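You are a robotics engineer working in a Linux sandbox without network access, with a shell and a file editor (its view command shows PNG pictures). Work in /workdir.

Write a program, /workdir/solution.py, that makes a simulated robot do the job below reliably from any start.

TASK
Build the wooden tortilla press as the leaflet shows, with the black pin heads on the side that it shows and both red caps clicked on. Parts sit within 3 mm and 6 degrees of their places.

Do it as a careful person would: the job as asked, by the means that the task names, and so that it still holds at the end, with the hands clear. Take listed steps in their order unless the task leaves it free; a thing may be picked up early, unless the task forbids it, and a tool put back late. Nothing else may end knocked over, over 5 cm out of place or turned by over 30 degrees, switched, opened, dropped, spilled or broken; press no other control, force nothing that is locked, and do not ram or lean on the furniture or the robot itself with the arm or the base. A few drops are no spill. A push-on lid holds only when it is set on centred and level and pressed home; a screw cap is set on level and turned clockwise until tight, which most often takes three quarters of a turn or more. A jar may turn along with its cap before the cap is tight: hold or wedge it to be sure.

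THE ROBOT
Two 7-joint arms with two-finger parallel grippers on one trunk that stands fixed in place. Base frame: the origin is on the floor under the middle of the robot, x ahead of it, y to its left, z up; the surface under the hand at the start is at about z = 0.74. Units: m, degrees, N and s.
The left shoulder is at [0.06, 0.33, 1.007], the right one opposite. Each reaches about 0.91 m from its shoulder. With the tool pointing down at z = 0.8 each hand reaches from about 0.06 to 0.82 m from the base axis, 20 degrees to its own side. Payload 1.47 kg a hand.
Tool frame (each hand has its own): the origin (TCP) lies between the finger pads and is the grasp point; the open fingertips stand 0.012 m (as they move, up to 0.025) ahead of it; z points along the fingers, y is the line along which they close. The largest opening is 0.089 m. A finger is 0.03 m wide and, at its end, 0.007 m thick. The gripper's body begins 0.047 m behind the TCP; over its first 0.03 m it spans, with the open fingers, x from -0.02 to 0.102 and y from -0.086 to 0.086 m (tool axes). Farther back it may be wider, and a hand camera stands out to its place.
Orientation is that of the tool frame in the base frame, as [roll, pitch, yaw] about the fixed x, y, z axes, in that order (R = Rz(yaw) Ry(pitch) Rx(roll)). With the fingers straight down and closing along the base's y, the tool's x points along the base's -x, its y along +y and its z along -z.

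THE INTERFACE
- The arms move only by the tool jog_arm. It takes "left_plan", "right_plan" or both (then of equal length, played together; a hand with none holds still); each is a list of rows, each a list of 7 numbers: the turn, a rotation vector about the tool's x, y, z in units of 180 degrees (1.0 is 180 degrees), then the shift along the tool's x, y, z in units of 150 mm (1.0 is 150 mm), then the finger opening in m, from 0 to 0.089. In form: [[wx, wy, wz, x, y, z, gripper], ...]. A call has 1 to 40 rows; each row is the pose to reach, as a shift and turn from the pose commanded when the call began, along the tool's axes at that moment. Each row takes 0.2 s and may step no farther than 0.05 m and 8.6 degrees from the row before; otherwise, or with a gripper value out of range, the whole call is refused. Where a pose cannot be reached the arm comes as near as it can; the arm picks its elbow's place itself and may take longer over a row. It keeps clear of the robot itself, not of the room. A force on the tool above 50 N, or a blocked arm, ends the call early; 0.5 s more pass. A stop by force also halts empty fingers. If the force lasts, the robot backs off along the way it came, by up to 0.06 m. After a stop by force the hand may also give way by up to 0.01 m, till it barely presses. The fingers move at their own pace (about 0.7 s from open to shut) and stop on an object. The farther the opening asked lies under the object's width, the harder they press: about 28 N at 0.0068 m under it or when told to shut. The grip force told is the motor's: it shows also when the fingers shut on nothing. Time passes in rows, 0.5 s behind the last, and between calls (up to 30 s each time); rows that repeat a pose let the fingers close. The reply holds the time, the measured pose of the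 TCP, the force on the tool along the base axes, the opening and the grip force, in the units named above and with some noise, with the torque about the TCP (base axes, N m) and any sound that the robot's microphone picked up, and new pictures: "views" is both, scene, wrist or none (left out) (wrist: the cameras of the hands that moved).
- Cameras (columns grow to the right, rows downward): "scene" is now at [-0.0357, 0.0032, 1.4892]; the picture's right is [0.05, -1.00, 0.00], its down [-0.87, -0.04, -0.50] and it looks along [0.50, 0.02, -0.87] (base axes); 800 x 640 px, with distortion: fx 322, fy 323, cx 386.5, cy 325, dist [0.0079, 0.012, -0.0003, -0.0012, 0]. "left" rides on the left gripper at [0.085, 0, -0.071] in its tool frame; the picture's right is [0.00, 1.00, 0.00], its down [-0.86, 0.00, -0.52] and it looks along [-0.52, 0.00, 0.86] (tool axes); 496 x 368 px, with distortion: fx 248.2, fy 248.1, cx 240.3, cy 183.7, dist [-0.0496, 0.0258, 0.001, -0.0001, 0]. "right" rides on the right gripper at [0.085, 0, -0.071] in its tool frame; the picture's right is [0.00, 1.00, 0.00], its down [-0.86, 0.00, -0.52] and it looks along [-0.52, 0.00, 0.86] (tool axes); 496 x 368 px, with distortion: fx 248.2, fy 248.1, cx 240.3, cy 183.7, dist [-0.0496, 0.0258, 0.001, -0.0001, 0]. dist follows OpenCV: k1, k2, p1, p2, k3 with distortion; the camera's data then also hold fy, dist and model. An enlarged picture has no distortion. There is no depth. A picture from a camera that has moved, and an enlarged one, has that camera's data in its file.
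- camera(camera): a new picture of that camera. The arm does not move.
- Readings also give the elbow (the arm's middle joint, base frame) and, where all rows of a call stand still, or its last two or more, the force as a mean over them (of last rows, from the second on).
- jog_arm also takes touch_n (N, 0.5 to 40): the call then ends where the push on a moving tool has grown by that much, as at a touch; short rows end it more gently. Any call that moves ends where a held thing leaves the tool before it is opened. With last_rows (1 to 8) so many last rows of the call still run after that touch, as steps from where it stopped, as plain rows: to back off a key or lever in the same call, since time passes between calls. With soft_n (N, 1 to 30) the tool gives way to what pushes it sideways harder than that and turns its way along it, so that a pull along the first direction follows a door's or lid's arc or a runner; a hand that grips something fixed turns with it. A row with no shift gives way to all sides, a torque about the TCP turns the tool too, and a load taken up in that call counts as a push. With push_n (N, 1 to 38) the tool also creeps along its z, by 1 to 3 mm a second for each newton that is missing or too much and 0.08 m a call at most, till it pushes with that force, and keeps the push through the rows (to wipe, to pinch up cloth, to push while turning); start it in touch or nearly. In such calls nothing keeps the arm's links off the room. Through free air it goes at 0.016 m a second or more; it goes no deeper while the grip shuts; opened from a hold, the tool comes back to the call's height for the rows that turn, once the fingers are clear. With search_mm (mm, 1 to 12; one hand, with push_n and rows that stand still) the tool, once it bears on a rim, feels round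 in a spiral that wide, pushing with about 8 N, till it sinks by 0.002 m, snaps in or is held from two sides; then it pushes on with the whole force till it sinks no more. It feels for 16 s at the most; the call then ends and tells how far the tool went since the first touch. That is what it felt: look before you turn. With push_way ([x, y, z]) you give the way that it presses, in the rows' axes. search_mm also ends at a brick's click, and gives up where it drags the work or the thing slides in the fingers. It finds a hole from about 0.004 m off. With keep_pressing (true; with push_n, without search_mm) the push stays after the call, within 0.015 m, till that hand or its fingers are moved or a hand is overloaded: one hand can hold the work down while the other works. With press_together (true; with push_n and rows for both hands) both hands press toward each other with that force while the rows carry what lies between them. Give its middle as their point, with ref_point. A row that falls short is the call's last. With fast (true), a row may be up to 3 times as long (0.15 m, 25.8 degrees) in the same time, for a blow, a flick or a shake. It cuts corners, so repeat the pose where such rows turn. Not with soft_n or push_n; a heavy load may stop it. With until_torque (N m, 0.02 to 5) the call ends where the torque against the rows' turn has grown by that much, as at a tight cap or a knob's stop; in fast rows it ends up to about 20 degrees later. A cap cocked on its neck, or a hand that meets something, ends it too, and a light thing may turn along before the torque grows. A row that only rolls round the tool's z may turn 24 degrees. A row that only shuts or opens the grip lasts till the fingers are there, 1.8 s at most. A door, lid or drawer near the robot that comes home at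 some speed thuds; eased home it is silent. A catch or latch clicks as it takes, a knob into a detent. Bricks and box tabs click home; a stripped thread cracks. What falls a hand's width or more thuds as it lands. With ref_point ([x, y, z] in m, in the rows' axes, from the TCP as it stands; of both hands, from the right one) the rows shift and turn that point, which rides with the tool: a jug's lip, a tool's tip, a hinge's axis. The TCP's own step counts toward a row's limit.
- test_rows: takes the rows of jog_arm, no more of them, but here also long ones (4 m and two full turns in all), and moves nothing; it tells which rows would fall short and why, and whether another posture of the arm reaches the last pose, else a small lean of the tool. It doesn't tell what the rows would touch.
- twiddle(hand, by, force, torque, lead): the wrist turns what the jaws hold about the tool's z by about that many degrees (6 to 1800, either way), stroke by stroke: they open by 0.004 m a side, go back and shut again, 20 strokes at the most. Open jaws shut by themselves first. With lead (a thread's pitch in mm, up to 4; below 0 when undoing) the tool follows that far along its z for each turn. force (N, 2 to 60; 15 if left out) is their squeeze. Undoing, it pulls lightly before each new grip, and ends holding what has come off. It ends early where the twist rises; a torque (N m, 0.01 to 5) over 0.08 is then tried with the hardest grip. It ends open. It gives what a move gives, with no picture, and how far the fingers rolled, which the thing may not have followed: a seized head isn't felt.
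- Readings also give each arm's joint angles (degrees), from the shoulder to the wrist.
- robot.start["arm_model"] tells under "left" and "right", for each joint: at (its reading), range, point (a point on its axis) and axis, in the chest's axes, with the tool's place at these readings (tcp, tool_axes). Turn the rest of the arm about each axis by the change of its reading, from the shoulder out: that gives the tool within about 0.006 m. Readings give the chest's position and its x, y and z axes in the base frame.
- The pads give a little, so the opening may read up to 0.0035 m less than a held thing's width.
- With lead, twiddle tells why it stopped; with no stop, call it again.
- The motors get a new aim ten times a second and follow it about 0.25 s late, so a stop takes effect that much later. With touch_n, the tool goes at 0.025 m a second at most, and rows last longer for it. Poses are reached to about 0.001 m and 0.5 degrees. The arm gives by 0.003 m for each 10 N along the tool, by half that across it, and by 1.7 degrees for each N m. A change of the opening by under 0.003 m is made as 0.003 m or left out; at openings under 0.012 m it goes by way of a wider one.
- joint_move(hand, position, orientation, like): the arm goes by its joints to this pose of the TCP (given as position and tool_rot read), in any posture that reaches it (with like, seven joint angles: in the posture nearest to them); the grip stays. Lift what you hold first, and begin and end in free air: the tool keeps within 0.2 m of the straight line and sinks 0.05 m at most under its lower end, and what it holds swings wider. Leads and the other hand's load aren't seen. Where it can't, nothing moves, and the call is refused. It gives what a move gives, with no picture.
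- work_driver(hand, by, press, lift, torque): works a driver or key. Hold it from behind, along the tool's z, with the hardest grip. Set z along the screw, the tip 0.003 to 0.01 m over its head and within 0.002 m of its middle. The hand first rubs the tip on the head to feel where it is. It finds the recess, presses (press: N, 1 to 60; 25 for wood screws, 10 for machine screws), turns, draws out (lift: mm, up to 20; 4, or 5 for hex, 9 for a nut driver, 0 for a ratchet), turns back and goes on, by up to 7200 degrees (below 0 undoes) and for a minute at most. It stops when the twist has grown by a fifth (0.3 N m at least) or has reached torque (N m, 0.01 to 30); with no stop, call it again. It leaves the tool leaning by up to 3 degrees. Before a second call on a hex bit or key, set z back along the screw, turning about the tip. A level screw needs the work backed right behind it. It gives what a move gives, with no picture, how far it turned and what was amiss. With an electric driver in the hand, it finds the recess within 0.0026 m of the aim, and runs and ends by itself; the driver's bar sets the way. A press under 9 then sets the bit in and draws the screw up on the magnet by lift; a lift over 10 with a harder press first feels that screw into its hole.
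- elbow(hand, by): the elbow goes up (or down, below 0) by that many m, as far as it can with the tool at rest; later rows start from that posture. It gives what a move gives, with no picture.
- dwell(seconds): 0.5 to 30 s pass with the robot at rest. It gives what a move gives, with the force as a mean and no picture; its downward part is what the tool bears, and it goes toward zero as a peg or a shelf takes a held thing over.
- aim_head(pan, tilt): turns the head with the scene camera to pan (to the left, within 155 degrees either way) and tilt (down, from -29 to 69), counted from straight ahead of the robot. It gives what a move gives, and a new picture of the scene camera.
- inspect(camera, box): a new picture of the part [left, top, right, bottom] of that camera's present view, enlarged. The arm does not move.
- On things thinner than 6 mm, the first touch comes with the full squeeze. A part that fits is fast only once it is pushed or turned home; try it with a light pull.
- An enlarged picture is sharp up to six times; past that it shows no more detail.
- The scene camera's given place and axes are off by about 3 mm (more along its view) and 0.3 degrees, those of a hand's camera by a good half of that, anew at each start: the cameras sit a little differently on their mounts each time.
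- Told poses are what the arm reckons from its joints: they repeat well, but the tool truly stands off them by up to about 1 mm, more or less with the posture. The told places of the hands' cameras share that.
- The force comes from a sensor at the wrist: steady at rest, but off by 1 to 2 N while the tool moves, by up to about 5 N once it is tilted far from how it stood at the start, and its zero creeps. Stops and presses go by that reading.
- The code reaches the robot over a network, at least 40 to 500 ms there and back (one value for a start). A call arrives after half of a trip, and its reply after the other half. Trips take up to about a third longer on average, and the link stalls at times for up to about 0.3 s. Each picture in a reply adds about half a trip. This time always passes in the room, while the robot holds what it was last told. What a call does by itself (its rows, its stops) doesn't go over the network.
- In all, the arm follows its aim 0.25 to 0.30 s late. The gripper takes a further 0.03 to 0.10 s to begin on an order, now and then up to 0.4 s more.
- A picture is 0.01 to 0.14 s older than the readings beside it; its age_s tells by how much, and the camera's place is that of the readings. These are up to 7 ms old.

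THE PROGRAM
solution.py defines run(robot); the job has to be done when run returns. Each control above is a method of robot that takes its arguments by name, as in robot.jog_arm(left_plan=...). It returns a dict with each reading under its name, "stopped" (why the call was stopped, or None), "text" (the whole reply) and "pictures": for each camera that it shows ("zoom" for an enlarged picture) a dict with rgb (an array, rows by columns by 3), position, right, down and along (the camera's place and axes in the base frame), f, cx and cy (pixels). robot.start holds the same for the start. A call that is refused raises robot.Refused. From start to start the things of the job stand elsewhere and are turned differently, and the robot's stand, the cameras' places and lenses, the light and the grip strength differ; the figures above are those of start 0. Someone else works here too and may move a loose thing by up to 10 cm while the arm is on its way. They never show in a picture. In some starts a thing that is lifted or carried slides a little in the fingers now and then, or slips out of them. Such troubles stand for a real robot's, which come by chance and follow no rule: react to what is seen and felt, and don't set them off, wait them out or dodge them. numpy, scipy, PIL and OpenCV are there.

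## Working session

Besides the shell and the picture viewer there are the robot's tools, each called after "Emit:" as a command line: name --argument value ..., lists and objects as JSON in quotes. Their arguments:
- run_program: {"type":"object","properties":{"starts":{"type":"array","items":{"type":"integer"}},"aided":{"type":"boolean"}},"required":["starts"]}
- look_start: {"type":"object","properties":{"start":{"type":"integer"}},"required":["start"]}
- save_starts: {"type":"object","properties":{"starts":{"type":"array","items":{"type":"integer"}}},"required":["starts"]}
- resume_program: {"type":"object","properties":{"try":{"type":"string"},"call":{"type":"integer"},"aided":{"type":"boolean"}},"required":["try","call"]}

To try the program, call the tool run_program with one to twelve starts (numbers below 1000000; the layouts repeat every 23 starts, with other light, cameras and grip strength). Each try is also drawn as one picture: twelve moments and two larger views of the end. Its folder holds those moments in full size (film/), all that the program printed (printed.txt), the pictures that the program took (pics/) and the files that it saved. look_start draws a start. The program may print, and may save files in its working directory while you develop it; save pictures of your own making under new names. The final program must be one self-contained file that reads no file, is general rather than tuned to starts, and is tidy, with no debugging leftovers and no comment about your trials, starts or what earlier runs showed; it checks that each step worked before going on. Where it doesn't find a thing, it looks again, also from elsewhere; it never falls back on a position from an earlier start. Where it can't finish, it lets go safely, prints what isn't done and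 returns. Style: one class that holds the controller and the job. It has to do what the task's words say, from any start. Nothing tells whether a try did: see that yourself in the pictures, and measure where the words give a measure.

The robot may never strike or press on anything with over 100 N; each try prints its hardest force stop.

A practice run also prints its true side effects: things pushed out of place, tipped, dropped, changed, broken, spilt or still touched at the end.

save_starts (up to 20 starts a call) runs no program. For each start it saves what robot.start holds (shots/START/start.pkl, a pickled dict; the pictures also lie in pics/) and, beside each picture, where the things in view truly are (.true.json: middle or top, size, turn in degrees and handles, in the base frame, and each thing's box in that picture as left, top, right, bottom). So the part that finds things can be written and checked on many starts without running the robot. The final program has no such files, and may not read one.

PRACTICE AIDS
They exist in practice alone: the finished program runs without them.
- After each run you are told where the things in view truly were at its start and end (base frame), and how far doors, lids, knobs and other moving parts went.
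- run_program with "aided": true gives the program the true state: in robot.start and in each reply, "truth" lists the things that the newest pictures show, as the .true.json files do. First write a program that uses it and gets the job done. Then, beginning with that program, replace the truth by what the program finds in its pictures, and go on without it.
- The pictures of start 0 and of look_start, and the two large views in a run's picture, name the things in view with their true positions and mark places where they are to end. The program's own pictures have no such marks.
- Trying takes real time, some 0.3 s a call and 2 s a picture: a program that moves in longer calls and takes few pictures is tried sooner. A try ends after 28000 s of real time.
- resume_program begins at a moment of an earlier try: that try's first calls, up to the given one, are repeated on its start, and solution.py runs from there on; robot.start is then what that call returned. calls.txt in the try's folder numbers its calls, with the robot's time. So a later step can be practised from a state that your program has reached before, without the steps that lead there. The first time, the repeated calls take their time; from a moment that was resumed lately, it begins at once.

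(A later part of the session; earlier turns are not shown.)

```bash
cd /workdir; ls; cmp solution.py dev/final_run049.py && echo same; wc solution.py; cat /tmp/chk.py
```

```text
__pycache__
dev
pics
runs
shots
solution.py
start0
same
  2158  13750 113675 solution.py
import numpy as np
# board, short x2, tall x2, lid, lever, pin x2, cap x2 : (x,y,z,turn), y of the pins at the start
D={
141:([(.575,-.056,.754,-105),(.666,-.106,.78,74),(.679,-.059,.78,-105),(.485,-.005,.793,76),(.473,-.053,.793,75),(.594,-.061,.79,-105),(.59,-.059,.824,-105),(.671,-.086,.799,164),(.478,-.032,.823,164),(.491,.013,.823,164),(.684,-.04,.799,164)],-.342),
142:([(.713,-.045,.754,89),(.612,-.067,.78,89),(.614,-.018,.78,-91),(.812,-.072,.793,-91),(.813,-.023,.793,89),(.696,-.045,.79,89),(.7,-.045,.824,89),(.813,-.045,.823,179),(.614,-.04,.799,-1),(.812,-.092,.823,179),(.612,-.087,.799,179)],.273),
143:([(.699,.026,.754,83),(.603,.063,.78,-97),(.597,.015,.78,-98),(.801,.037,.793,83),(.795,-.011,.793,83),(.682,.028,.79,83),(.686,.027,.824,83),(.799,.016,.823,173),(.601,.042,.799,173),(.793,-.031,.823,-7),(.595,-.005,.799,173)],.376),
144:([(.606,.04,.754,-93),(.704,.009,.78,86),(.707,.058,.78,-94),(.508,.071,.793,87),(.505,.021,.793,-93),(.624,.039,.79,-94),(.621,.039,.824,-93),(.507,.043,.823,177),(.705,.031,.799,176),(.509,.09,.823,177),(.709,.078,.799,-4)],-.251),
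145:([(.411,.091,.754,-82),(.514,.08,.78,98),(.507,.128,.78,-83),(.309,.101,.793,98),(.316,.053,.793,-82),(.43,.093,.79,-82),(.425,.093,.824,-82),(.312,.074,.823,-172),(.511,.101,.799,-172),(.306,.121,.823,-172),(.504,.148,.799,8)],-.2),
146:([(.556,-.012,.754,-90),(.657,-.036,.78,90),(.657,.013,.78,90),(.457,-.036,.793,-90),(.457,.013,.793,90),(.575,-.011,.79,-90),(.572,-.012,.824,-90),(.656,-.015,.799,180),(.457,-.015,.823,180),(.457,.032,.823,0),(.657,.032,.799,180)],-.325),
147:([(.626,.016,.754,-86),(.525,.033,.78,94),(.528,-.016,.78,-85),(.728,-.001,.793,-86),(.724,.048,.793,-86),(.609,.015,.79,94),(.613,.015,.824,94),(.527,.012,.799,4),(.726,.027,.823,5),(.53,-.035,.799,4),(.73,-.02,.823,-175)],.321),
148:([(.572,-.063,.754,-90),(.672,-.087,.78,90),(.672,-.038,.78,90),(.472,-.088,.793,90),(.472,-.039,.793,-90),(.589,-.063,.79,-90),(.588,-.063,.824,-90),(.473,-.066,.823,-180),(.671,-.066,.799,-180),(.473,-.019,.823,0),(.671,-.019,.799,0)],-.403),
149:([(.391,-.027,.754,-88),(.491,.001,.78,92),(.493,-.047,.78,92),(.291,-.006,.793,-87),(.293,-.056,.793,-88),(.41,-.026,.79,-88),(.406,-.025,.824,-87),(.292,-.034,.823,2),(.491,-.026,.799,-178),(.29,.013,.823,2),(.49,.021,.799,-178)],-.303),
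150:([(.666,-.008,.754,-72),(.769,0,.78,107),(.754,.046,.78,-72),(.578,-.061,.793,-72),(.563,-.015,.793,108),(.683,-.002,.79,-73),(.68,-.005,.824,-73),(.762,.02,.799,-162),(.572,-.041,.823,-162),(.748,.065,.799,-162),(.558,.004,.823,-162)],-.278),
151:([(.701,.128,.754,98),(.606,.089,.78,-82),(.598,.138,.78,-82),(.803,.12,.793,-82),(.796,.168,.793,-81),(.685,.125,.79,98),(.687,.127,.824,99),(.602,.116,.799,9),(.798,.149,.824,-179),(.805,.102,.825,-171),(.609,.07,.799,9)],.428),
152:([(.412,-.022,.754,-92),(.513,-.001,.78,89),(.511,-.05,.78,-92),(.313,.006,.793,-92),(.312,-.044,.793,88),(.43,-.023,.79,-92),(.427,-.023,.824,-92),(.312,-.022,.823,179),(.511,-.028,.799,178),(.513,.019,.799,-2),(.314,.025,.824,-2)],-.309),
}
names="s- s+ t- t+ lid lever hpin lpin hcap lcap".split()
rows={}
for s,(d,py) in D.items():
    d=np.array(d,float); b=d[0]
    a=np.radians(b[3]); v=np.array([np.cos(a),np.sin(a)]); v*=np.sign(v[1]*(py-b[1]))
    u=np.array([v[1],-v[0]]); u*=np.sign(u@(d[1:3,:2].mean(0)-b[:2]))
    L=np.c_[(d[1:,:2]-b[:2])@u,(d[1:,:2]-b[:2])@v,d[1:,2]-b[2]]*1000
    o=list(np.argsort(L[:2,1]))+list(2+np.argsort(L[2:4,1]))+[4,5]+list(6+np.argsort(L[6:8,2]))+list(8+np.argsort(L[8:10,2]))
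    L=L[o]; rows[s]=L
    ang=[(x-b[3]+90)%180-90 for x in d[1:7,3]]
    ax=[np.degrees(np.arctan2(np.hypot(*(L[8+i]-L[6+i])[[0,2]]),-(L[8+i]-L[6+i])[1])) for i in (0,1)]
    print(s,"wood turn max",np.abs(ang).max(),"pin axes off",np.round(ax,1),"pin-cap",np.round([np.linalg.norm(L[8+i]-L[6+i]) for i in (0,1)],1))
M=np.median(list(rows.values()),0)
for n,m in zip(names,M): print(n,np.round(m,1))
for s,L in rows.items(): 
    e=np.linalg.norm(L-M,axis=1); print(s,"largest offset %.1f mm"%e.max(),names[e.argmax()])
```

Emit:
run_program --starts '[160,161,162,163,164,165]' --aided false

```text
start 160: the program ran to its end; ended at 925 s after 536 calls; force stops 0; side effects: none; picture: runs/049_start160/film.png
truly, at the start (base frame, m): press board middle [0.68, 0.05, 0.754], turned 90.0 degrees; short hinge post middle [0.759, 0.169, 0.776], turned -68.0 degrees; short hinge post middle [0.797, 0.34, 0.776], turned -24.0 degrees; tall lever post middle [0.757, 0.292, 0.789], turned 0.0 degrees; tall lever post middle [0.595, -0.082, 0.789], turned -95.0 degrees; painted press lid middle [0.754, -0.163, 0.762], turned -103.0 degrees; press lever middle [0.586, -0.396, 0.752], turned 129.0 degrees; steel pin middle [0.659, 0.359, 0.756], turned -23.0 degrees; steel pin middle [0.603, 0.382, 0.756], turned -23.0 degrees; red end cap middle [0.699, 0.159, 0.749], turned -85.0 degrees; red end cap middle [0.736, 0.509, 0.749], turned 159.0 degrees; leaflet middle [0.347, 0.083, 0.873], turned 104.0 degrees; pin rest middle [0.629, 0.366, 0.748], turned 67.0 degrees; parts block middle [0.67, 0.22, 0.753], turned 90.0 degrees
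truly, at the end (base frame, m): press board middle [0.686, 0.052, 0.754], turned 90.0 degrees; short hinge post middle [0.586, 0.076, 0.78], turned 90.0 degrees; short hinge post middle [0.586, 0.027, 0.78], turned -90.0 degrees; tall lever post middle [0.786, 0.027, 0.793], turned -90.0 degrees; tall lever post middle [0.786, 0.077, 0.793], turned -89.0 degrees; painted press lid middle [0.668, 0.052, 0.79], turned 90.0 degrees; press lever middle [0.672, 0.051, 0.824], turned 91.0 degrees; steel pin middle [0.585, 0.056, 0.799], turned -1.0 degrees; steel pin middle [0.786, 0.055, 0.823], turned 0.0 degrees; red end cap middle [0.585, 0.009, 0.799], turned -1.0 degrees; red end cap middle [0.785, 0.008, 0.823], turned 0.0 degrees
Setback: the cap slipped out of the fingers.
The press is built.

start 161: the program ran to its end; ended at 748 s after 410 calls; force stops 0; side effects: none; picture: runs/049_start161/film.png
truly, at the start (base frame, m): press board middle [0.412, -0.004, 0.754], turned -90.0 degrees; short hinge post middle [0.27, -0.145, 0.776], turned 39.0 degrees; short hinge post middle [0.228, 0.043, 0.776], turned -175.0 degrees; tall lever post middle [0.268, -0.379, 0.789], turned -52.0 degrees; tall lever post middle [0.472, -0.12, 0.789], turned -87.0 degrees; painted press lid middle [0.467, 0.209, 0.762], turned 91.0 degrees; press lever middle [0.437, 0.445, 0.752], turned -43.0 degrees; steel pin middle [0.535, -0.278, 0.756], turned -173.0 degrees; steel pin middle [0.594, -0.27, 0.756], turned -173.0 degrees; red end cap middle [0.404, -0.234, 0.749], turned -39.0 degrees; red end cap middle [0.458, -0.336, 0.749], turned 72.0 degrees; parts block middle [0.43, -0.17, 0.753], turned -90.0 degrees; pin rest middle [0.564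, -0.27, 0.748], turned -83.0 degrees; leaflet middle [0.723, 0.018, 0.873], turned -94.0 degrees
truly, at the end (base frame, m): press board middle [0.412, -0.004, 0.754], turned -90.0 degrees; short hinge post middle [0.513, -0.028, 0.78], turned 91.0 degrees; short hinge post middle [0.513, 0.021, 0.78], turned -89.0 degrees; tall lever post middle [0.313, -0.029, 0.793], turned 90.0 degrees; tall lever post middle [0.313, 0.02, 0.793], turned -90.0 degrees; painted press lid middle [0.431, -0.004, 0.79], turned -89.0 degrees; press lever middle [0.427, -0.005, 0.824], turned -90.0 degrees; steel pin middle [0.312, -0.008, 0.823], turned 180.0 degrees; steel pin middle [0.513, -0.006, 0.799], turned -179.0 degrees; red end cap middle [0.313, 0.039, 0.823], turned 180.0 degrees; red end cap middle [0.512, 0.041, 0.799], turned 0.0 degrees
Setback: the tall post slipped out of the fingers.
Setback: the lever slipped out of the fingers.
The press is built.

start 162: the program ran to its end; ended at 954 s after 489 calls; force stops 0; side effects: none; picture: runs/049_start162/film.png
truly, at the start (base frame, m): press board middle [0.683, 0.05, 0.754], turned 89.0 degrees; short hinge post middle [0.83, 0.381, 0.776], turned 152.0 degrees; short hinge post middle [0.736, 0.162, 0.776], turned 97.0 degrees; tall lever post middle [0.461, 0.222, 0.789], turned -144.0 degrees; tall lever post middle [0.437, 0.335, 0.789], turned -133.0 degrees; painted press lid middle [0.621, -0.169, 0.762], turned 89.0 degrees; press lever middle [0.621, -0.355, 0.752], turned -121.0 degrees; steel pin middle [0.678, 0.337, 0.756], turned -1.0 degrees; steel pin middle [0.618, 0.338, 0.756], turned -1.0 degrees; red end cap middle [0.831, 0.217, 0.749], turned -54.0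 degrees; red end cap middle [0.505, 0.365, 0.749], turned 175.0 degrees; leaflet middle [0.38, -0.032, 0.873], turned 95.0 degrees; pin rest middle [0.648, 0.333, 0.748], turned 89.0 degrees; parts block middle [0.67, 0.22, 0.753], turned 90.0 degrees
truly, at the end (base frame, m): press board middle [0.677, 0.048, 0.754], turned 89.0 degrees; short hinge post middle [0.577, 0.025, 0.78], turned -91.0 degrees; short hinge post middle [0.577, 0.074, 0.78], turned -91.0 degrees; tall lever post middle [0.777, 0.072, 0.793], turned 89.0 degrees; tall lever post middle [0.777, 0.022, 0.793], turned 89.0 degrees; painted press lid middle [0.66, 0.048, 0.79], turned 89.0 degrees; press lever middle [0.663, 0.048, 0.824], turned 89.0 degrees; steel pin middle [0.777, 0.05, 0.823], turned 0.0 degrees; steel pin middle [0.578, 0.052, 0.799], turned 179.0 degrees; red end cap middle [0.776, 0.003, 0.823], turned 179.0 degrees; red end cap middle [0.577, 0.005, 0.799], turned -1.0 degrees
Setback: something is in the way of the tall post.
Setback: the lid slipped out of the fingers.
Setback: the cap slipped out of the fingers.
The press is built.

start 163: the program ran to its end; ended at 845 s after 473 calls; force stops 0; side effects: none; picture: runs/049_start163/film.png
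truly, at the start (base frame, m): press board middle [0.651, -0.026, 0.754], turned 97.0 degrees; short hinge post middle [0.828, -0.104, 0.776], turned -75.0 degrees; short hinge post middle [0.804, 0.283, 0.776], turned -70.0 degrees; tall lever post middle [0.633, 0.355, 0.789], turned -164.0 degrees; tall lever post middle [0.736, 0.195, 0.789], turned -16.0 degrees; painted press lid middle [0.686, -0.292, 0.762], turned -139.0 degrees; press lever middle [0.582, -0.525, 0.752], turned -77.0 degrees; steel pin middle [0.616, 0.249, 0.756], turned -9.0 degrees; steel pin middle [0.557, 0.258, 0.756], turned -9.0 degrees; red end cap middle [0.745, 0.278, 0.749], turned 11.0 degrees; red end cap middle [0.571, 0.361, 0.749], turned -173.0 degrees; leaflet middle [0.372, -0.096, 0.873], turned 95.0 degrees; pin rest middle [0.585, 0.249, 0.748], turned 81.0 degrees; parts block middle [0.67, 0.12, 0.753], turned 90.0 degrees
truly, at the end (base frame, m): press board middle [0.652, -0.026, 0.754], turned 97.0 degrees; short hinge post middle [0.557, -0.062, 0.78], turned 97.0 degrees; short hinge post middle [0.551, -0.014, 0.78], turned 97.0 degrees; tall lever post middle [0.755, -0.037, 0.793], turned -83.0 degrees; tall lever post middle [0.749, 0.012, 0.793], turned -83.0 degrees; painted press lid middle [0.637, -0.028, 0.79], turned 97.0 degrees; press lever middle [0.64, -0.026, 0.824], turned 97.0 degrees; steel pin middle [0.554, -0.033, 0.799], turned 7.0 degrees; steel pin middle [0.752, -0.009, 0.823], turned -173.0 degrees; red end cap middle [0.758, -0.056, 0.823], turned 7.0 degrees; red end cap middle [0.56, -0.08, 0.799], turned -173.0 degrees
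The press is built.

start 164: the program ran to its end; ended at 742 s after 410 calls; force stops 0; side effects: none; picture: runs/049_start164/film.png
truly, at the start (base frame, m): press board middle [0.57, -0.052, 0.754], turned -106.0 degrees; short hinge post middle [0.617, -0.515, 0.776], turned 32.0 degrees; short hinge post middle [0.464, -0.315, 0.776], turned 83.0 degrees; tall lever post middle [0.726, -0.338, 0.789], turned 133.0 degrees; tall lever post middle [0.748, -0.005, 0.789], turned 174.0 degrees; painted press lid middle [0.486, 0.179, 0.762], turned 79.0 degrees; press lever middle [0.612, 0.345, 0.752], turned -84.0 degrees; steel pin middle [0.563, -0.342, 0.756], turned 170.0 degrees; steel pin middle [0.622, -0.352, 0.756], turned 170.0 degrees; red end cap middle [0.39, -0.084, 0.749], turned 158.0 degrees; red end cap middle [0.41, -0.225, 0.749], turned -18.0 degrees; parts block middle [0.58, -0.22, 0.753], turned -90.0 degrees; pin rest middle [0.594, -0.343, 0.748], turned -100.0 degrees
truly, at the end (base frame, m): press board middle [0.571, -0.052, 0.754], turned -106.0 degrees; short hinge post middle [0.661, -0.103, 0.78], turned 74.0 degrees; short hinge post middle [0.674, -0.057, 0.78], turned -106.0 degrees; tall lever post middle [0.482, -0.001, 0.793], turned -106.0 degrees; tall lever post middle [0.469, -0.048, 0.793], turned 74.0 degrees; painted press lid middle [0.589, -0.058, 0.79], turned -106.0 degrees; press lever middle [0.585, -0.056, 0.824], turned -106.0 degrees; steel pin middle [0.666, -0.083, 0.799], turned 164.0 degrees; steel pin middle [0.474, -0.027, 0.823], turned 164.0 degrees; red end cap middle [0.679, -0.037, 0.799], turned 164.0 degrees; red end cap middle [0.487, 0.018, 0.823], turned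 164.0 degrees
Setback: the cap is not where it was.
The press is built.

start 165: the program ran to its end; ended at 984 s after 520 calls; force stops 0; side effects: none; picture: runs/049_start165/film.png
truly, at the start (base frame, m): press board middle [0.713, -0.046, 0.754], turned 89.0 degrees; short hinge post middle [0.518, 0.027, 0.776], turned -52.0 degrees; short hinge post middle [0.615, 0.344, 0.776], turned 100.0 degrees; tall lever post middle [0.843, 0.311, 0.789], turned -53.0 degrees; tall lever post middle [0.456, 0.122, 0.789], turned -55.0 degrees; painted press lid middle [0.777, -0.299, 0.762], turned -62.0 degrees; press lever middle [0.69, -0.499, 0.752], turned 85.0 degrees; steel pin middle [0.716, 0.273, 0.756], turned 16.0 degrees; steel pin middle [0.658, 0.257, 0.756], turned 16.0 degrees; red end cap middle [0.834, 0.191, 0.749], turned 28.0 degrees; red end cap middle [0.476, 0.345, 0.749], turned 36.0 degrees; leaflet middle [0.305, -0.168, 0.873], turned 89.0 degrees; parts block middle [0.67, 0.12, 0.753], turned 90.0 degrees; pin rest middle [0.688, 0.261, 0.748], turned 105.0 degrees
truly, at the end (base frame, m): press board middle [0.719, -0.041, 0.754], turned 87.0 degrees; short hinge post middle [0.62, -0.011, 0.78], turned -93.0 degrees; short hinge post middle [0.618, -0.06, 0.78], turned -93.0 degrees; tall lever post middle [0.818, -0.07, 0.793], turned -93.0 degrees; tall lever post middle [0.821, -0.021, 0.793], turned 87.0 degrees; painted press lid middle [0.701, -0.04, 0.79], turned 87.0 degrees; press lever middle [0.705, -0.039, 0.824], turned 87.0 degrees; steel pin middle [0.619, -0.031, 0.799], turned -3.0 degrees; steel pin middle [0.819, -0.043, 0.823], turned 177.0 degrees; red end cap middle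 [0.817, -0.09, 0.823], turned -3.0 degrees; red end cap middle [0.616, -0.078, 0.799], turned 177.0 degrees; leaflet middle [0.305, -0.168, 0.873], turned 89.0 degrees
Setback: the lid slipped out of the fingers.
Setback: the lid is not where it was.
Setback: the cap does not click.
The press is built.
```

```bash
cd /workdir; cmp solution.py dev/final_run049.py && echo same
python - <<'E'
import re
s=open('/tmp/chk.py').read()
new='''D={
160:([(.686,.052,.754,90),(.586,.076,.78,90),(.586,.027,.78,-90),(.786,.027,.793,-90),(.786,.077,.793,-89),(.668,.052,.79,90),(.672,.051,.824,91),(.585,.056,.799,-1),(.786,.055,.823,0),(.585,.009,.799,-1),(.785,.008,.823,0)],.37),
161:([(.412,-.004,.754,-90),(.513,-.028,.78,91),(.513,.021,.78,-89),(.313,-.029,.793,90),(.313,.02,.793,-90),(.431,-.004,.79,-89),(.427,-.005,.824,-90),(.312,-.008,.823,180),(.513,-.006,.799,-179),(.313,.039,.823,180),(.512,.041,.799,0)],-.27),
162:([(.677,.048,.754,89),(.577,.025,.78,-91),(.577,.074,.78,-91),(.777,.072,.793,89),(.777,.022,.793,89),(.66,.048,.79,89),(.663,.048,.824,89),(.777,.05,.823,0),(.578,.052,.799,179),(.776,.003,.823,179),(.577,.005,.799,-1)],.337),
163:([(.652,-.026,.754,97),(.557,-.062,.78,97),(.551,-.014,.78,97),(.755,-.037,.793,-83),(.749,.012,.793,-83),(.637,-.028,.79,97),(.64,-.026,.824,97),(.554,-.033,.799,7),(.752,-.009,.823,-173),(.758,-.056,.823,7),(.56,-.08,.799,-173)],.25),
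164:([(.571,-.052,.754,-106),(.661,-.103,.78,74),(.674,-.057,.78,-106),(.482,-.001,.793,-106),(.469,-.048,.793,74),(.589,-.058,.79,-106),(.585,-.056,.824,-106),(.666,-.083,.799,164),(.474,-.027,.823,164),(.679,-.037,.799,164),(.487,.018,.823,164)],-.345),
165:([(.719,-.041,.754,87),(.62,-.011,.78,-93),(.618,-.06,.78,-93),(.818,-.07,.793,-93),(.821,-.021,.793,87),(.701,-.04,.79,87),(.705,-.039,.824,87),(.619,-.031,.799,-3),(.819,-.043,.823,177),(.817,-.09,.823,-3),(.616,-.078,.799,177)],.265),
'''
s=s.replace('D={\n',new,1)
open('/tmp/chk.py','w').write(s)
E
python /tmp/chk.py
```

```text
same
160 wood turn max 1.0 pin axes off [0.  1.2] pin-cap [47. 47.]
161 wood turn max 1.0 pin axes off [1.2 1.2] pin-cap [47. 47.]
162 wood turn max 0.0 pin axes off [0.2 0.2] pin-cap [47. 47.]
163 wood turn max 0.0 pin axes off [0.3 0.3] pin-cap [47.4 47.4]
164 wood turn max 0.0 pin axes off [0.2 0.1] pin-cap [47.8 46.8]
165 wood turn max 0.0 pin axes off [0.7 0.6] pin-cap [47.1 47. ]
141 wood turn max 1.0 pin axes off [0.8 1.1] pin-cap [47.8 46.8]
142 wood turn max 0.0 pin axes off [1.4 0.2] pin-cap [47. 47.]
143 wood turn max 1.0 pin axes off [0.3 0.3] pin-cap [47.4 47.4]
144 wood turn max 1.0 pin axes off [1.9 0.6] pin-cap [47.2 47. ]
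145 wood turn max 1.0 pin axes off [0.5 0.7] pin-cap [47.5 47.4]
146 wood turn max 0.0 pin axes off [1.2 0. ] pin-cap [47. 47.]
147 wood turn max 1.0 pin axes off [0.3 0.9] pin-cap [47.1 47.2]
148 wood turn max 0.0 pin axes off [0. 0.] pin-cap [47. 47.]
149 wood turn max 1.0 pin axes off [0.8 0.4] pin-cap [47. 47.]
150 wood turn max 1.0 pin axes off [0.7 0.7] pin-cap [47.1 47.1]
151 wood turn max 1.0 pin axes off [0.7 1.3] pin-cap [46.5 47.5]
152 wood turn max 1.0 pin axes off [0.4 1.3] pin-cap [47.  47.1]
s- [100.1 -24.4  26. ]
s+ [100.4  24.2  26. ]
t- [-99.9 -24.5  39. ]
t+ [-99.6  25.   39. ]
lid [18. -0. 36.]
lever [14.2 -0.  70. ]
hpin [99.8  3.2 45. ]
lpin [-100.    3.   69.]
hcap [100. -44.  45.]
lcap [-99.6 -44.   69. ]
160 largest offset 1.5 mm hpin
161 largest offset 1.7 mm hpin
162 largest offset 1.1 mm hpin
163 largest offset 2.9 mm lid
164 largest offset 1.3 mm lid
165 largest offset 1.9 mm hcap
141 largest offset 1.6 mm lid
142 largest offset 1.4 mm s+
143 largest offset 1.7 mm t+
144 largest offset 1.9 mm s+
145 largest offset 1.3 mm lid
146 largest offset 1.8 mm lever
147 largest offset 1.9 mm lcap
148 largest offset 1.8 mm lever
149 largest offset 1.7 mm lever
150 largest offset 1.8 mm t+
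151 largest offset 4.5 mm lpin
152 largest offset 1.1 mm lcap
```

View /workdir/runs/049_start165/film.png

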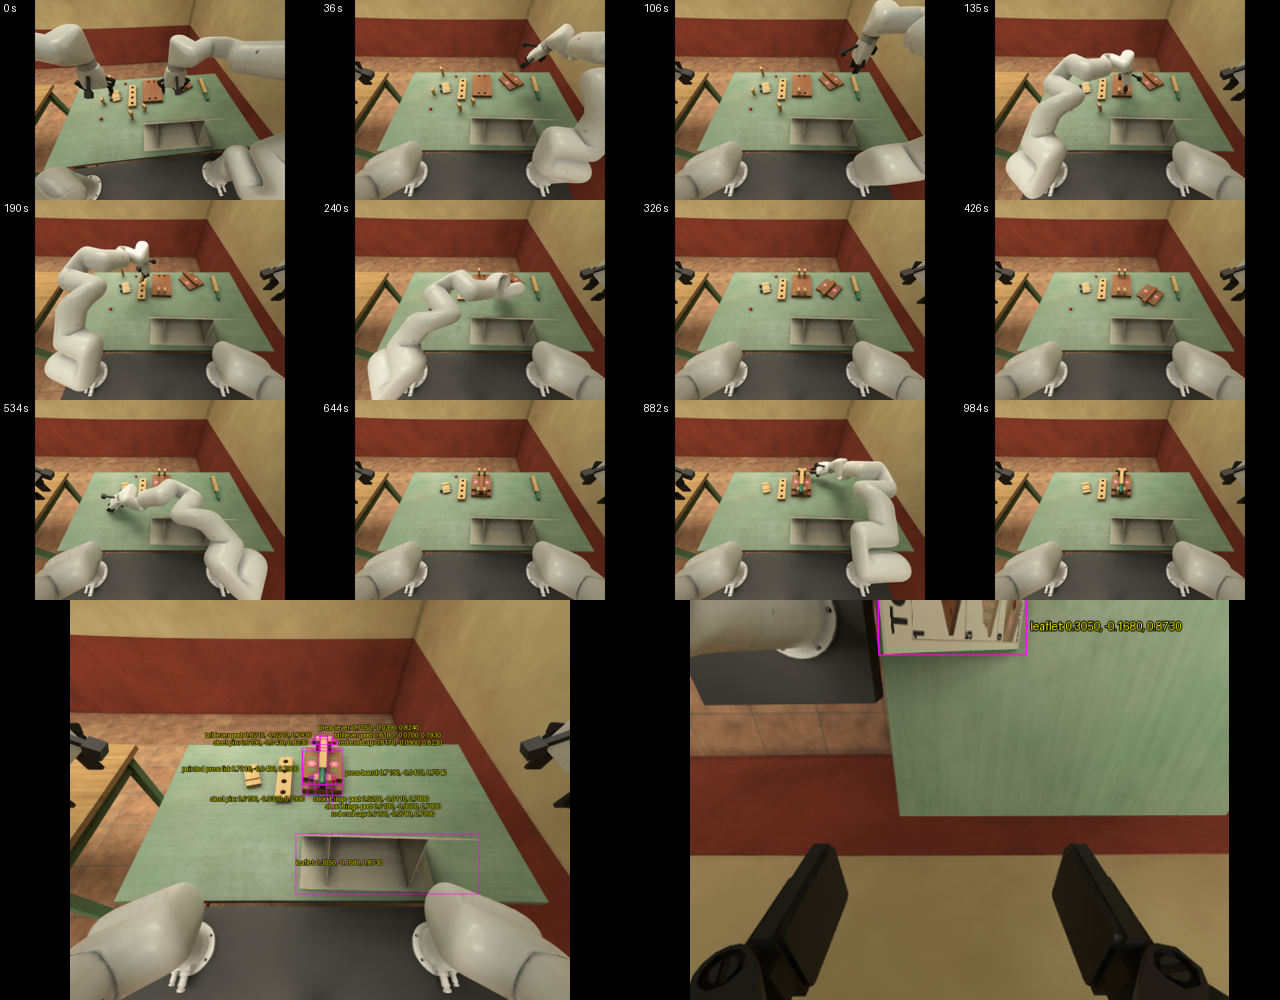

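Emit:
run_program --starts '[166,167,168,169,170,171]' --aided false

```text
start 166: the program ran to its end; ended at 876 s after 461 calls; force stops 0; side effects: none; picture: runs/050_start166/film.png
truly, at the start (base frame, m): press board middle [0.698, 0.026, 0.754], turned 82.0 degrees; short hinge post middle [0.593, 0.309, 0.776], turned 92.0 degrees; short hinge post middle [0.594, 0.476, 0.776], turned 6.0 degrees; tall lever post middle [0.709, 0.154, 0.789], turned 62.0 degrees; tall lever post middle [0.839, 0.207, 0.789], turned 179.0 degrees; painted press lid middle [0.677, -0.169, 0.762], turned 92.0 degrees; press lever middle [0.764, -0.431, 0.752], turned 161.0 degrees; steel pin middle [0.709, 0.376, 0.756], turned 1.0 degrees; steel pin middle [0.649, 0.375, 0.756], turned 1.0 degrees; red end cap middle [0.738, 0.455, 0.749], turned -118.0 degrees; red end cap middle [0.527, 0.057, 0.749], turned 101.0 degrees; leaflet middle [0.39, 0.156, 0.873], turned 91.0 degrees; parts block middle [0.67, 0.22, 0.753], turned 90.0 degrees; pin rest middle [0.678, 0.371, 0.748], turned 91.0 degrees
truly, at the end (base frame, m): press board middle [0.702, 0.027, 0.754], turned 82.0 degrees; short hinge post middle [0.599, 0.017, 0.78], turned 82.0 degrees; short hinge post middle [0.606, 0.065, 0.78], turned 82.0 degrees; tall lever post middle [0.798, -0.01, 0.793], turned 83.0 degrees; tall lever post middle [0.805, 0.038, 0.793], turned -98.0 degrees; painted press lid middle [0.684, 0.029, 0.79], turned 82.0 degrees; press lever middle [0.689, 0.028, 0.824], turned 82.0 degrees; steel pin middle [0.802, 0.017, 0.823], turned -8.0 degrees; steel pin middle [0.603, 0.044, 0.799], turned -8.0 degrees; red end cap middle [0.795, -0.03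, 0.823], turned -8.0 degrees; red end cap middle [0.596, -0.003, 0.799], turned -8.0 degrees
The press is built.

start 167: the program ran to its end; ended at 713 s after 366 calls; force stops 0; side effects: none; picture: runs/050_start167/film.png
truly, at the start (base frame, m): press board middle [0.613, 0.043, 0.754], turned -94.0 degrees; short hinge post middle [0.739, -0.194, 0.776], turned 54.0 degrees; short hinge post middle [0.499, -0.071, 0.757], turned 72.0 degrees; tall lever post middle [0.62, 0.16, 0.789], turned -81.0 degrees; tall lever post middle [0.693, -0.286, 0.789], turned 173.0 degrees; painted press lid middle [0.578, 0.27, 0.762], turned -90.0 degrees; press lever middle [0.558, 0.464, 0.752], turned 122.0 degrees; steel pin middle [0.531, -0.251, 0.756], turned 179.0 degrees; steel pin middle [0.591, -0.252, 0.756], turned 179.0 degrees; red end cap middle [0.468, -0.199, 0.749], turned 96.0 degrees; red end cap middle [0.4, -0.018, 0.749], turned 24.0 degrees; pin rest middle [0.562, -0.247, 0.748], turned -91.0 degrees; parts block middle [0.58, -0.12, 0.753], turned -90.0 degrees
truly, at the end (base frame, m): press board middle [0.612, 0.042, 0.754], turned -93.0 degrees; short hinge post middle [0.711, 0.012, 0.78], turned 87.0 degrees; short hinge post middle [0.713, 0.06, 0.78], turned -93.0 degrees; tall lever post middle [0.511, 0.023, 0.793], turned 87.0 degrees; tall lever post middle [0.514, 0.072, 0.793], turned -93.0 degrees; painted press lid middle [0.631, 0.041, 0.79], turned -93.0 degrees; press lever middle [0.628, 0.041, 0.824], turned -93.0 degrees; steel pin middle [0.513, 0.043, 0.823], turned 177.0 degrees; steel pin middle [0.712, 0.033, 0.799], turned 177.0 degrees; red end cap middle [0.516, 0.09, 0.823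], turned -3.0 degrees; red end cap middle [0.714, 0.08, 0.799], turned -3.0 degrees
The press is built.

start 168: the program ran to its end; ended at 707 s after 363 calls; force stops 0; side effects: none; picture: runs/050_start168/film.png
truly, at the start (base frame, m): press board middle [0.416, 0.094, 0.754], turned -82.0 degrees; short hinge post middle [0.31, -0.198, 0.776], turned 69.0 degrees; short hinge post middle [0.619, -0.272, 0.776], turned -60.0 degrees; tall lever post middle [0.515, -0.304, 0.789], turned -3.0 degrees; tall lever post middle [0.443, -0.121, 0.789], turned -92.0 degrees; painted press lid middle [0.509, 0.373, 0.762], turned -121.0 degrees; press lever middle [0.301, 0.485, 0.752], turned 8.0 degrees; steel pin middle [0.47, -0.202, 0.756], turned 177.0 degrees; steel pin middle [0.53, -0.205, 0.756], turned 177.0 degrees; red end cap middle [0.659, -0.026, 0.749], turned 90.0 degrees; red end cap middle [0.321, -0.336, 0.749], turned 75.0 degrees; parts block middle [0.43, -0.07, 0.753], turned -90.0 degrees; pin rest middle [0.5, -0.199, 0.748], turned -93.0 degrees; leaflet middle [0.789, 0.014, 0.873], turned -90.0 degrees
truly, at the end (base frame, m): press board middle [0.417, 0.094, 0.754], turned -82.0 degrees; short hinge post middle [0.513, 0.133, 0.78], turned -81.0 degrees; short hinge post middle [0.52, 0.085, 0.78], turned 98.0 degrees; tall lever post middle [0.314, 0.103, 0.793], turned -81.0 degrees; tall lever post middle [0.322, 0.055, 0.793], turned -82.0 degrees; painted press lid middle [0.435, 0.097, 0.79], turned -81.0 degrees; press lever middle [0.431, 0.096, 0.824], turned -82.0 degrees; steel pin middle [0.318, 0.076, 0.823], turned -171.0 degrees; steel pin middle [0.516, 0.106, 0.799], turned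 -172.0 degrees; red end cap middle [0.311, 0.122, 0.823], turned -171.0 degrees; red end cap middle [0.51, 0.153, 0.799], turned 8.0 degrees
The press is built.

start 169: the program ran to its end; ended at 762 s after 425 calls; force stops 0; side effects: none; picture: runs/050_start169/film.png
truly, at the start (base frame, m): press board middle [0.553, -0.015, 0.754], turned -90.0 degrees; short hinge post middle [0.348, 0.112, 0.776], turned 70.0 degrees; short hinge post middle [0.355, 0.004, 0.776], turned -132.0 degrees; tall lever post middle [0.441, -0.225, 0.789], turned -90.0 degrees; tall lever post middle [0.608, -0.235, 0.789], turned 15.0 degrees; painted press lid middle [0.647, 0.211, 0.762], turned -87.0 degrees; press lever middle [0.439, 0.428, 0.752], turned -25.0 degrees; steel pin middle [0.622, -0.325, 0.756], turned 178.0 degrees; steel pin middle [0.682, -0.327, 0.756], turned 178.0 degrees; red end cap middle [0.696, -0.211, 0.749], turned -38.0 degrees; red end cap middle [0.38, -0.235, 0.749], turned -28.0 degrees; parts block middle [0.53, -0.17, 0.753], turned -90.0 degrees; pin rest middle [0.652, -0.322, 0.748], turned -92.0 degrees
truly, at the end (base frame, m): press board middle [0.558, -0.015, 0.754], turned -90.0 degrees; short hinge post middle [0.658, -0.04, 0.78], turned 90.0 degrees; short hinge post middle [0.658, 0.009, 0.78], turned 90.0 degrees; tall lever post middle [0.459, -0.039, 0.793], turned -90.0 degrees; tall lever post middle [0.459, 0.01, 0.793], turned 90.0 degrees; painted press lid middle [0.576, -0.015, 0.79], turned -90.0 degrees; press lever middle [0.574, -0.015, 0.824], turned -90.0 degrees; steel pin middle [0.657, -0.018, 0.799], turned 179.0 degrees; steel pin middle [0.459, -0.018, 0.823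], turned 180.0 degrees; red end cap middle [0.459, 0.029, 0.823], turned 180.0 degrees; red end cap middle [0.658, 0.029, 0.799], turned 179.0 degrees
Setback: the lever is not where it was.
The press is built.

start 170: the program ran to its end; ended at 1156 s after 544 calls; force stops 0; side effects: none; picture: runs/050_start170/film.png
truly, at the start (base frame, m): press board middle [0.625, 0.019, 0.754], turned -87.0 degrees; short hinge post middle [0.848, 0.008, 0.776], turned 134.0 degrees; short hinge post middle [0.735, 0.3, 0.776], turned 109.0 degrees; tall lever post middle [0.405, 0.248, 0.789], turned 166.0 degrees; tall lever post middle [0.724, 0.398, 0.789], turned -121.0 degrees; painted press lid middle [0.714, -0.211, 0.762], turned -58.0 degrees; press lever middle [0.735, -0.378, 0.752], turned 87.0 degrees; steel pin middle [0.648, 0.321, 0.756], turned 28.0 degrees; steel pin middle [0.595, 0.293, 0.756], turned 28.0 degrees; red end cap middle [0.789, 0.047, 0.749], turned -18.0 degrees; red end cap middle [0.774, 0.347, 0.749], turned 125.0 degrees; leaflet middle [0.353, -0.008, 0.873], turned 94.0 degrees; pin rest middle [0.623, 0.303, 0.748], turned 117.0 degrees; parts block middle [0.67, 0.17, 0.753], turned 90.0 degrees
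truly, at the end (base frame, m): press board middle [0.624, 0.023, 0.754], turned -85.0 degrees; short hinge post middle [0.523, 0.038, 0.78], turned 95.0 degrees; short hinge post middle [0.527, -0.01, 0.78], turned 95.0 degrees; tall lever post middle [0.726, 0.007, 0.793], turned -85.0 degrees; tall lever post middle [0.722, 0.056, 0.793], turned -85.0 degrees; painted press lid middle [0.608, 0.021, 0.79], turned 95.0 degrees; press lever middle [0.612, 0.02, 0.824], turned 96.0 degrees; steel pin middle [0.525, 0.017, 0.799], turned 5.0 degrees; steel pin middle [0.724, 0.035, 0.823], turned 5.0 degrees; red end cap middle [0.53, -0.029, 0.799], turned 5.0 degrees; red end cap middle [0.729, -0.012, 0.823], turned 5.0 degrees
Setback: the short post slipped out of the fingers.
The press is built.

start 171: the program ran to its end; ended at 667 s after 383 calls; force stops 0; side effects: none; picture: runs/050_start171/film.png
truly, at the start (base frame, m): press board middle [0.568, -0.063, 0.754], turned -90.0 degrees; short hinge post middle [0.735, -0.161, 0.776], turned 135.0 degrees; short hinge post middle [0.545, -0.281, 0.776], turned 147.0 degrees; tall lever post middle [0.735, -0.099, 0.789], turned 145.0 degrees; tall lever post middle [0.491, -0.142, 0.777], turned 90.0 degrees; painted press lid middle [0.611, 0.158, 0.762], turned 111.0 degrees; press lever middle [0.619, 0.411, 0.752], turned -74.0 degrees; steel pin middle [0.616, -0.403, 0.756], turned -157.0 degrees; steel pin middle [0.671, -0.379, 0.756], turned -157.0 degrees; red end cap middle [0.506, -0.383, 0.749], turned -65.0 degrees; red end cap middle [0.41, -0.139, 0.749], turned -135.0 degrees; parts block middle [0.58, -0.221, 0.753], turned -90.0 degrees; pin rest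 middle [0.643, -0.387, 0.748], turned -67.0 degrees
truly, at the end (base frame, m): press board middle [0.569, -0.062, 0.754], turned -89.0 degrees; short hinge post middle [0.669, -0.085, 0.78], turned 91.0 degrees; short hinge post middle [0.669, -0.036, 0.78], turned 91.0 degrees; tall lever post middle [0.469, -0.088, 0.793], turned 91.0 degrees; tall lever post middle [0.468, -0.039, 0.793], turned -89.0 degrees; painted press lid middle [0.587, -0.062, 0.79], turned -89.0 degrees; press lever middle [0.584, -0.061, 0.824], turned -89.0 degrees; steel pin middle [0.668, -0.064, 0.799], turned -179.0 degrees; steel pin middle [0.469, -0.066, 0.823], turned -179.0 degrees; red end cap middle [0.468, -0.019, 0.823], turned -179.0 degrees; red end cap middle [0.668, -0.017, 0.799], turned 1.0 degrees
The press is built.
```

```bash
cd /workdir; cmp solution.py dev/final_run049.py && echo same
python - <<'E'
s=open('/tmp/chk.py').read()
new='''D={
166:([(.702,.027,.754,82),(.599,.017,.78,82),(.606,.065,.78,82),(.798,-.01,.793,83),(.805,.038,.793,-98),(.684,.029,.79,82),(.689,.028,.824,82),(.802,.017,.823,-8),(.603,.044,.799,-8),(.795,-.03,.823,-8),(.596,-.003,.799,-8)],.375),
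167:([(.612,.042,.754,-93),(.711,.012,.78,87),(.713,.06,.78,-93),(.511,.023,.793,87),(.514,.072,.793,-93),(.631,.041,.79,-93),(.628,.041,.824,-93),(.513,.043,.823,177),(.712,.033,.799,177),(.516,.09,.823,-3),(.714,.08,.799,-3)],-.251),
168:([(.417,.094,.754,-82),(.513,.133,.78,-81),(.52,.085,.78,98),(.314,.103,.793,-81),(.322,.055,.793,-82),(.435,.097,.79,-81),(.431,.096,.824,-82),(.318,.076,.823,-171),(.516,.106,.799,-172),(.311,.122,.823,-171),(.51,.153,.799,8)],-.203),
169:([(.558,-.015,.754,-90),(.658,-.04,.78,90),(.658,.009,.78,90),(.459,-.039,.793,-90),(.459,.01,.793,90),(.576,-.015,.79,-90),(.574,-.015,.824,-90),(.657,-.018,.799,179),(.459,-.018,.823,180),(.459,.029,.823,180),(.658,.029,.799,179)],-.326),
170:([(.624,.023,.754,-85),(.523,.038,.78,95),(.527,-.01,.78,95),(.726,.007,.793,-85),(.722,.056,.793,-85),(.608,.021,.79,95),(.612,.02,.824,96),(.525,.017,.799,5),(.724,.035,.823,5),(.53,-.029,.799,5),(.729,-.012,.823,5)],.307),
171:([(.569,-.062,.754,-89),(.669,-.085,.78,91),(.669,-.036,.78,91),(.469,-.088,.793,91),(.468,-.039,.793,-89),(.587,-.062,.79,-89),(.584,-.061,.824,-89),(.668,-.064,.799,-179),(.469,-.066,.823,-179),(.468,-.019,.823,-179),(.668,-.017,.799,1)],-.39),
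'''
s=s.replace('D={\n',new,1)
open('/tmp/chk.py','w').write(s)
E
python /tmp/chk.py | grep -v '^1[45]'; for s in 160 161 162 163 164 165; do echo == $s; cat runs/049_start$s/printed.txt; done; for s in 166 167 168 169 170 171; do echo == $s; cat runs/050_start$s/printed.txt; done
```

```text
same
166 wood turn max 1.0 pin axes off [0.5 0.5] pin-cap [47.5 47.5]
167 wood turn max 0.0 pin axes off [0.6 0.7] pin-cap [47.  47.1]
168 wood turn max 1.0 pin axes off [0.7 0.7] pin-cap [47.4 46.5]
169 wood turn max 0.0 pin axes off [1.2 0. ] pin-cap [47. 47.]
170 wood turn max 1.0 pin axes off [1.2 1.1] pin-cap [46.3 47.3]
171 wood turn max 0.0 pin axes off [1.  0.2] pin-cap [47. 47.]
160 wood turn max 1.0 pin axes off [0.  1.2] pin-cap [47. 47.]
161 wood turn max 1.0 pin axes off [1.2 1.2] pin-cap [47. 47.]
162 wood turn max 0.0 pin axes off [0.2 0.2] pin-cap [47. 47.]
163 wood turn max 0.0 pin axes off [0.3 0.3] pin-cap [47.4 47.4]
164 wood turn max 0.0 pin axes off [0.2 0.1] pin-cap [47.8 46.8]
165 wood turn max 0.0 pin axes off [0.7 0.6] pin-cap [47.1 47. ]
s- [100.1 -24.3  26. ]
s+ [100.4  24.2  26. ]
t- [-100.   -24.5   39. ]
t+ [-99.8  24.7  39. ]
lid [18. -0. 36.]
lever [14.2 -0.  70. ]
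hpin [99.7  3.  45. ]
lpin [-100.     3.1   69. ]
hcap [100. -44.  45.]
lcap [-99.7 -44.   69. ]
166 largest offset 1.4 mm lever
167 largest offset 1.8 mm lever
168 largest offset 2.1 mm lcap
169 largest offset 1.8 mm lever
170 largest offset 2.8 mm lever
171 largest offset 1.1 mm lever
160 largest offset 1.6 mm hpin
161 largest offset 1.7 mm hpin
162 largest offset 1.1 mm hcap
163 largest offset 2.9 mm lid
164 largest offset 1.3 mm lid
165 largest offset 1.9 mm hcap
== 160
Setback: the cap slipped out of the fingers.
The press is built.
== 161
Setback: the tall post slipped out of the fingers.
Setback: the lever slipped out of the fingers.
The press is built.
== 162
Setback: something is in the way of the tall post.
Setback: the lid slipped out of the fingers.
Setback: the cap slipped out of the fingers.
The press is built.
== 163
The press is built.
== 164
Setback: the cap is not where it was.
The press is built.
== 165
Setback: the lid slipped out of the fingers.
Setback: the lid is not where it was.
Setback: the cap does not click.
The press is built.
== 166
The press is built.
== 167
The press is built.
== 168
The press is built.
== 169
Setback: the lever is not where it was.
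The press is built.
== 170
Setback: the short post slipped out of the fingers.
The press is built.
== 171
The press is built.
```

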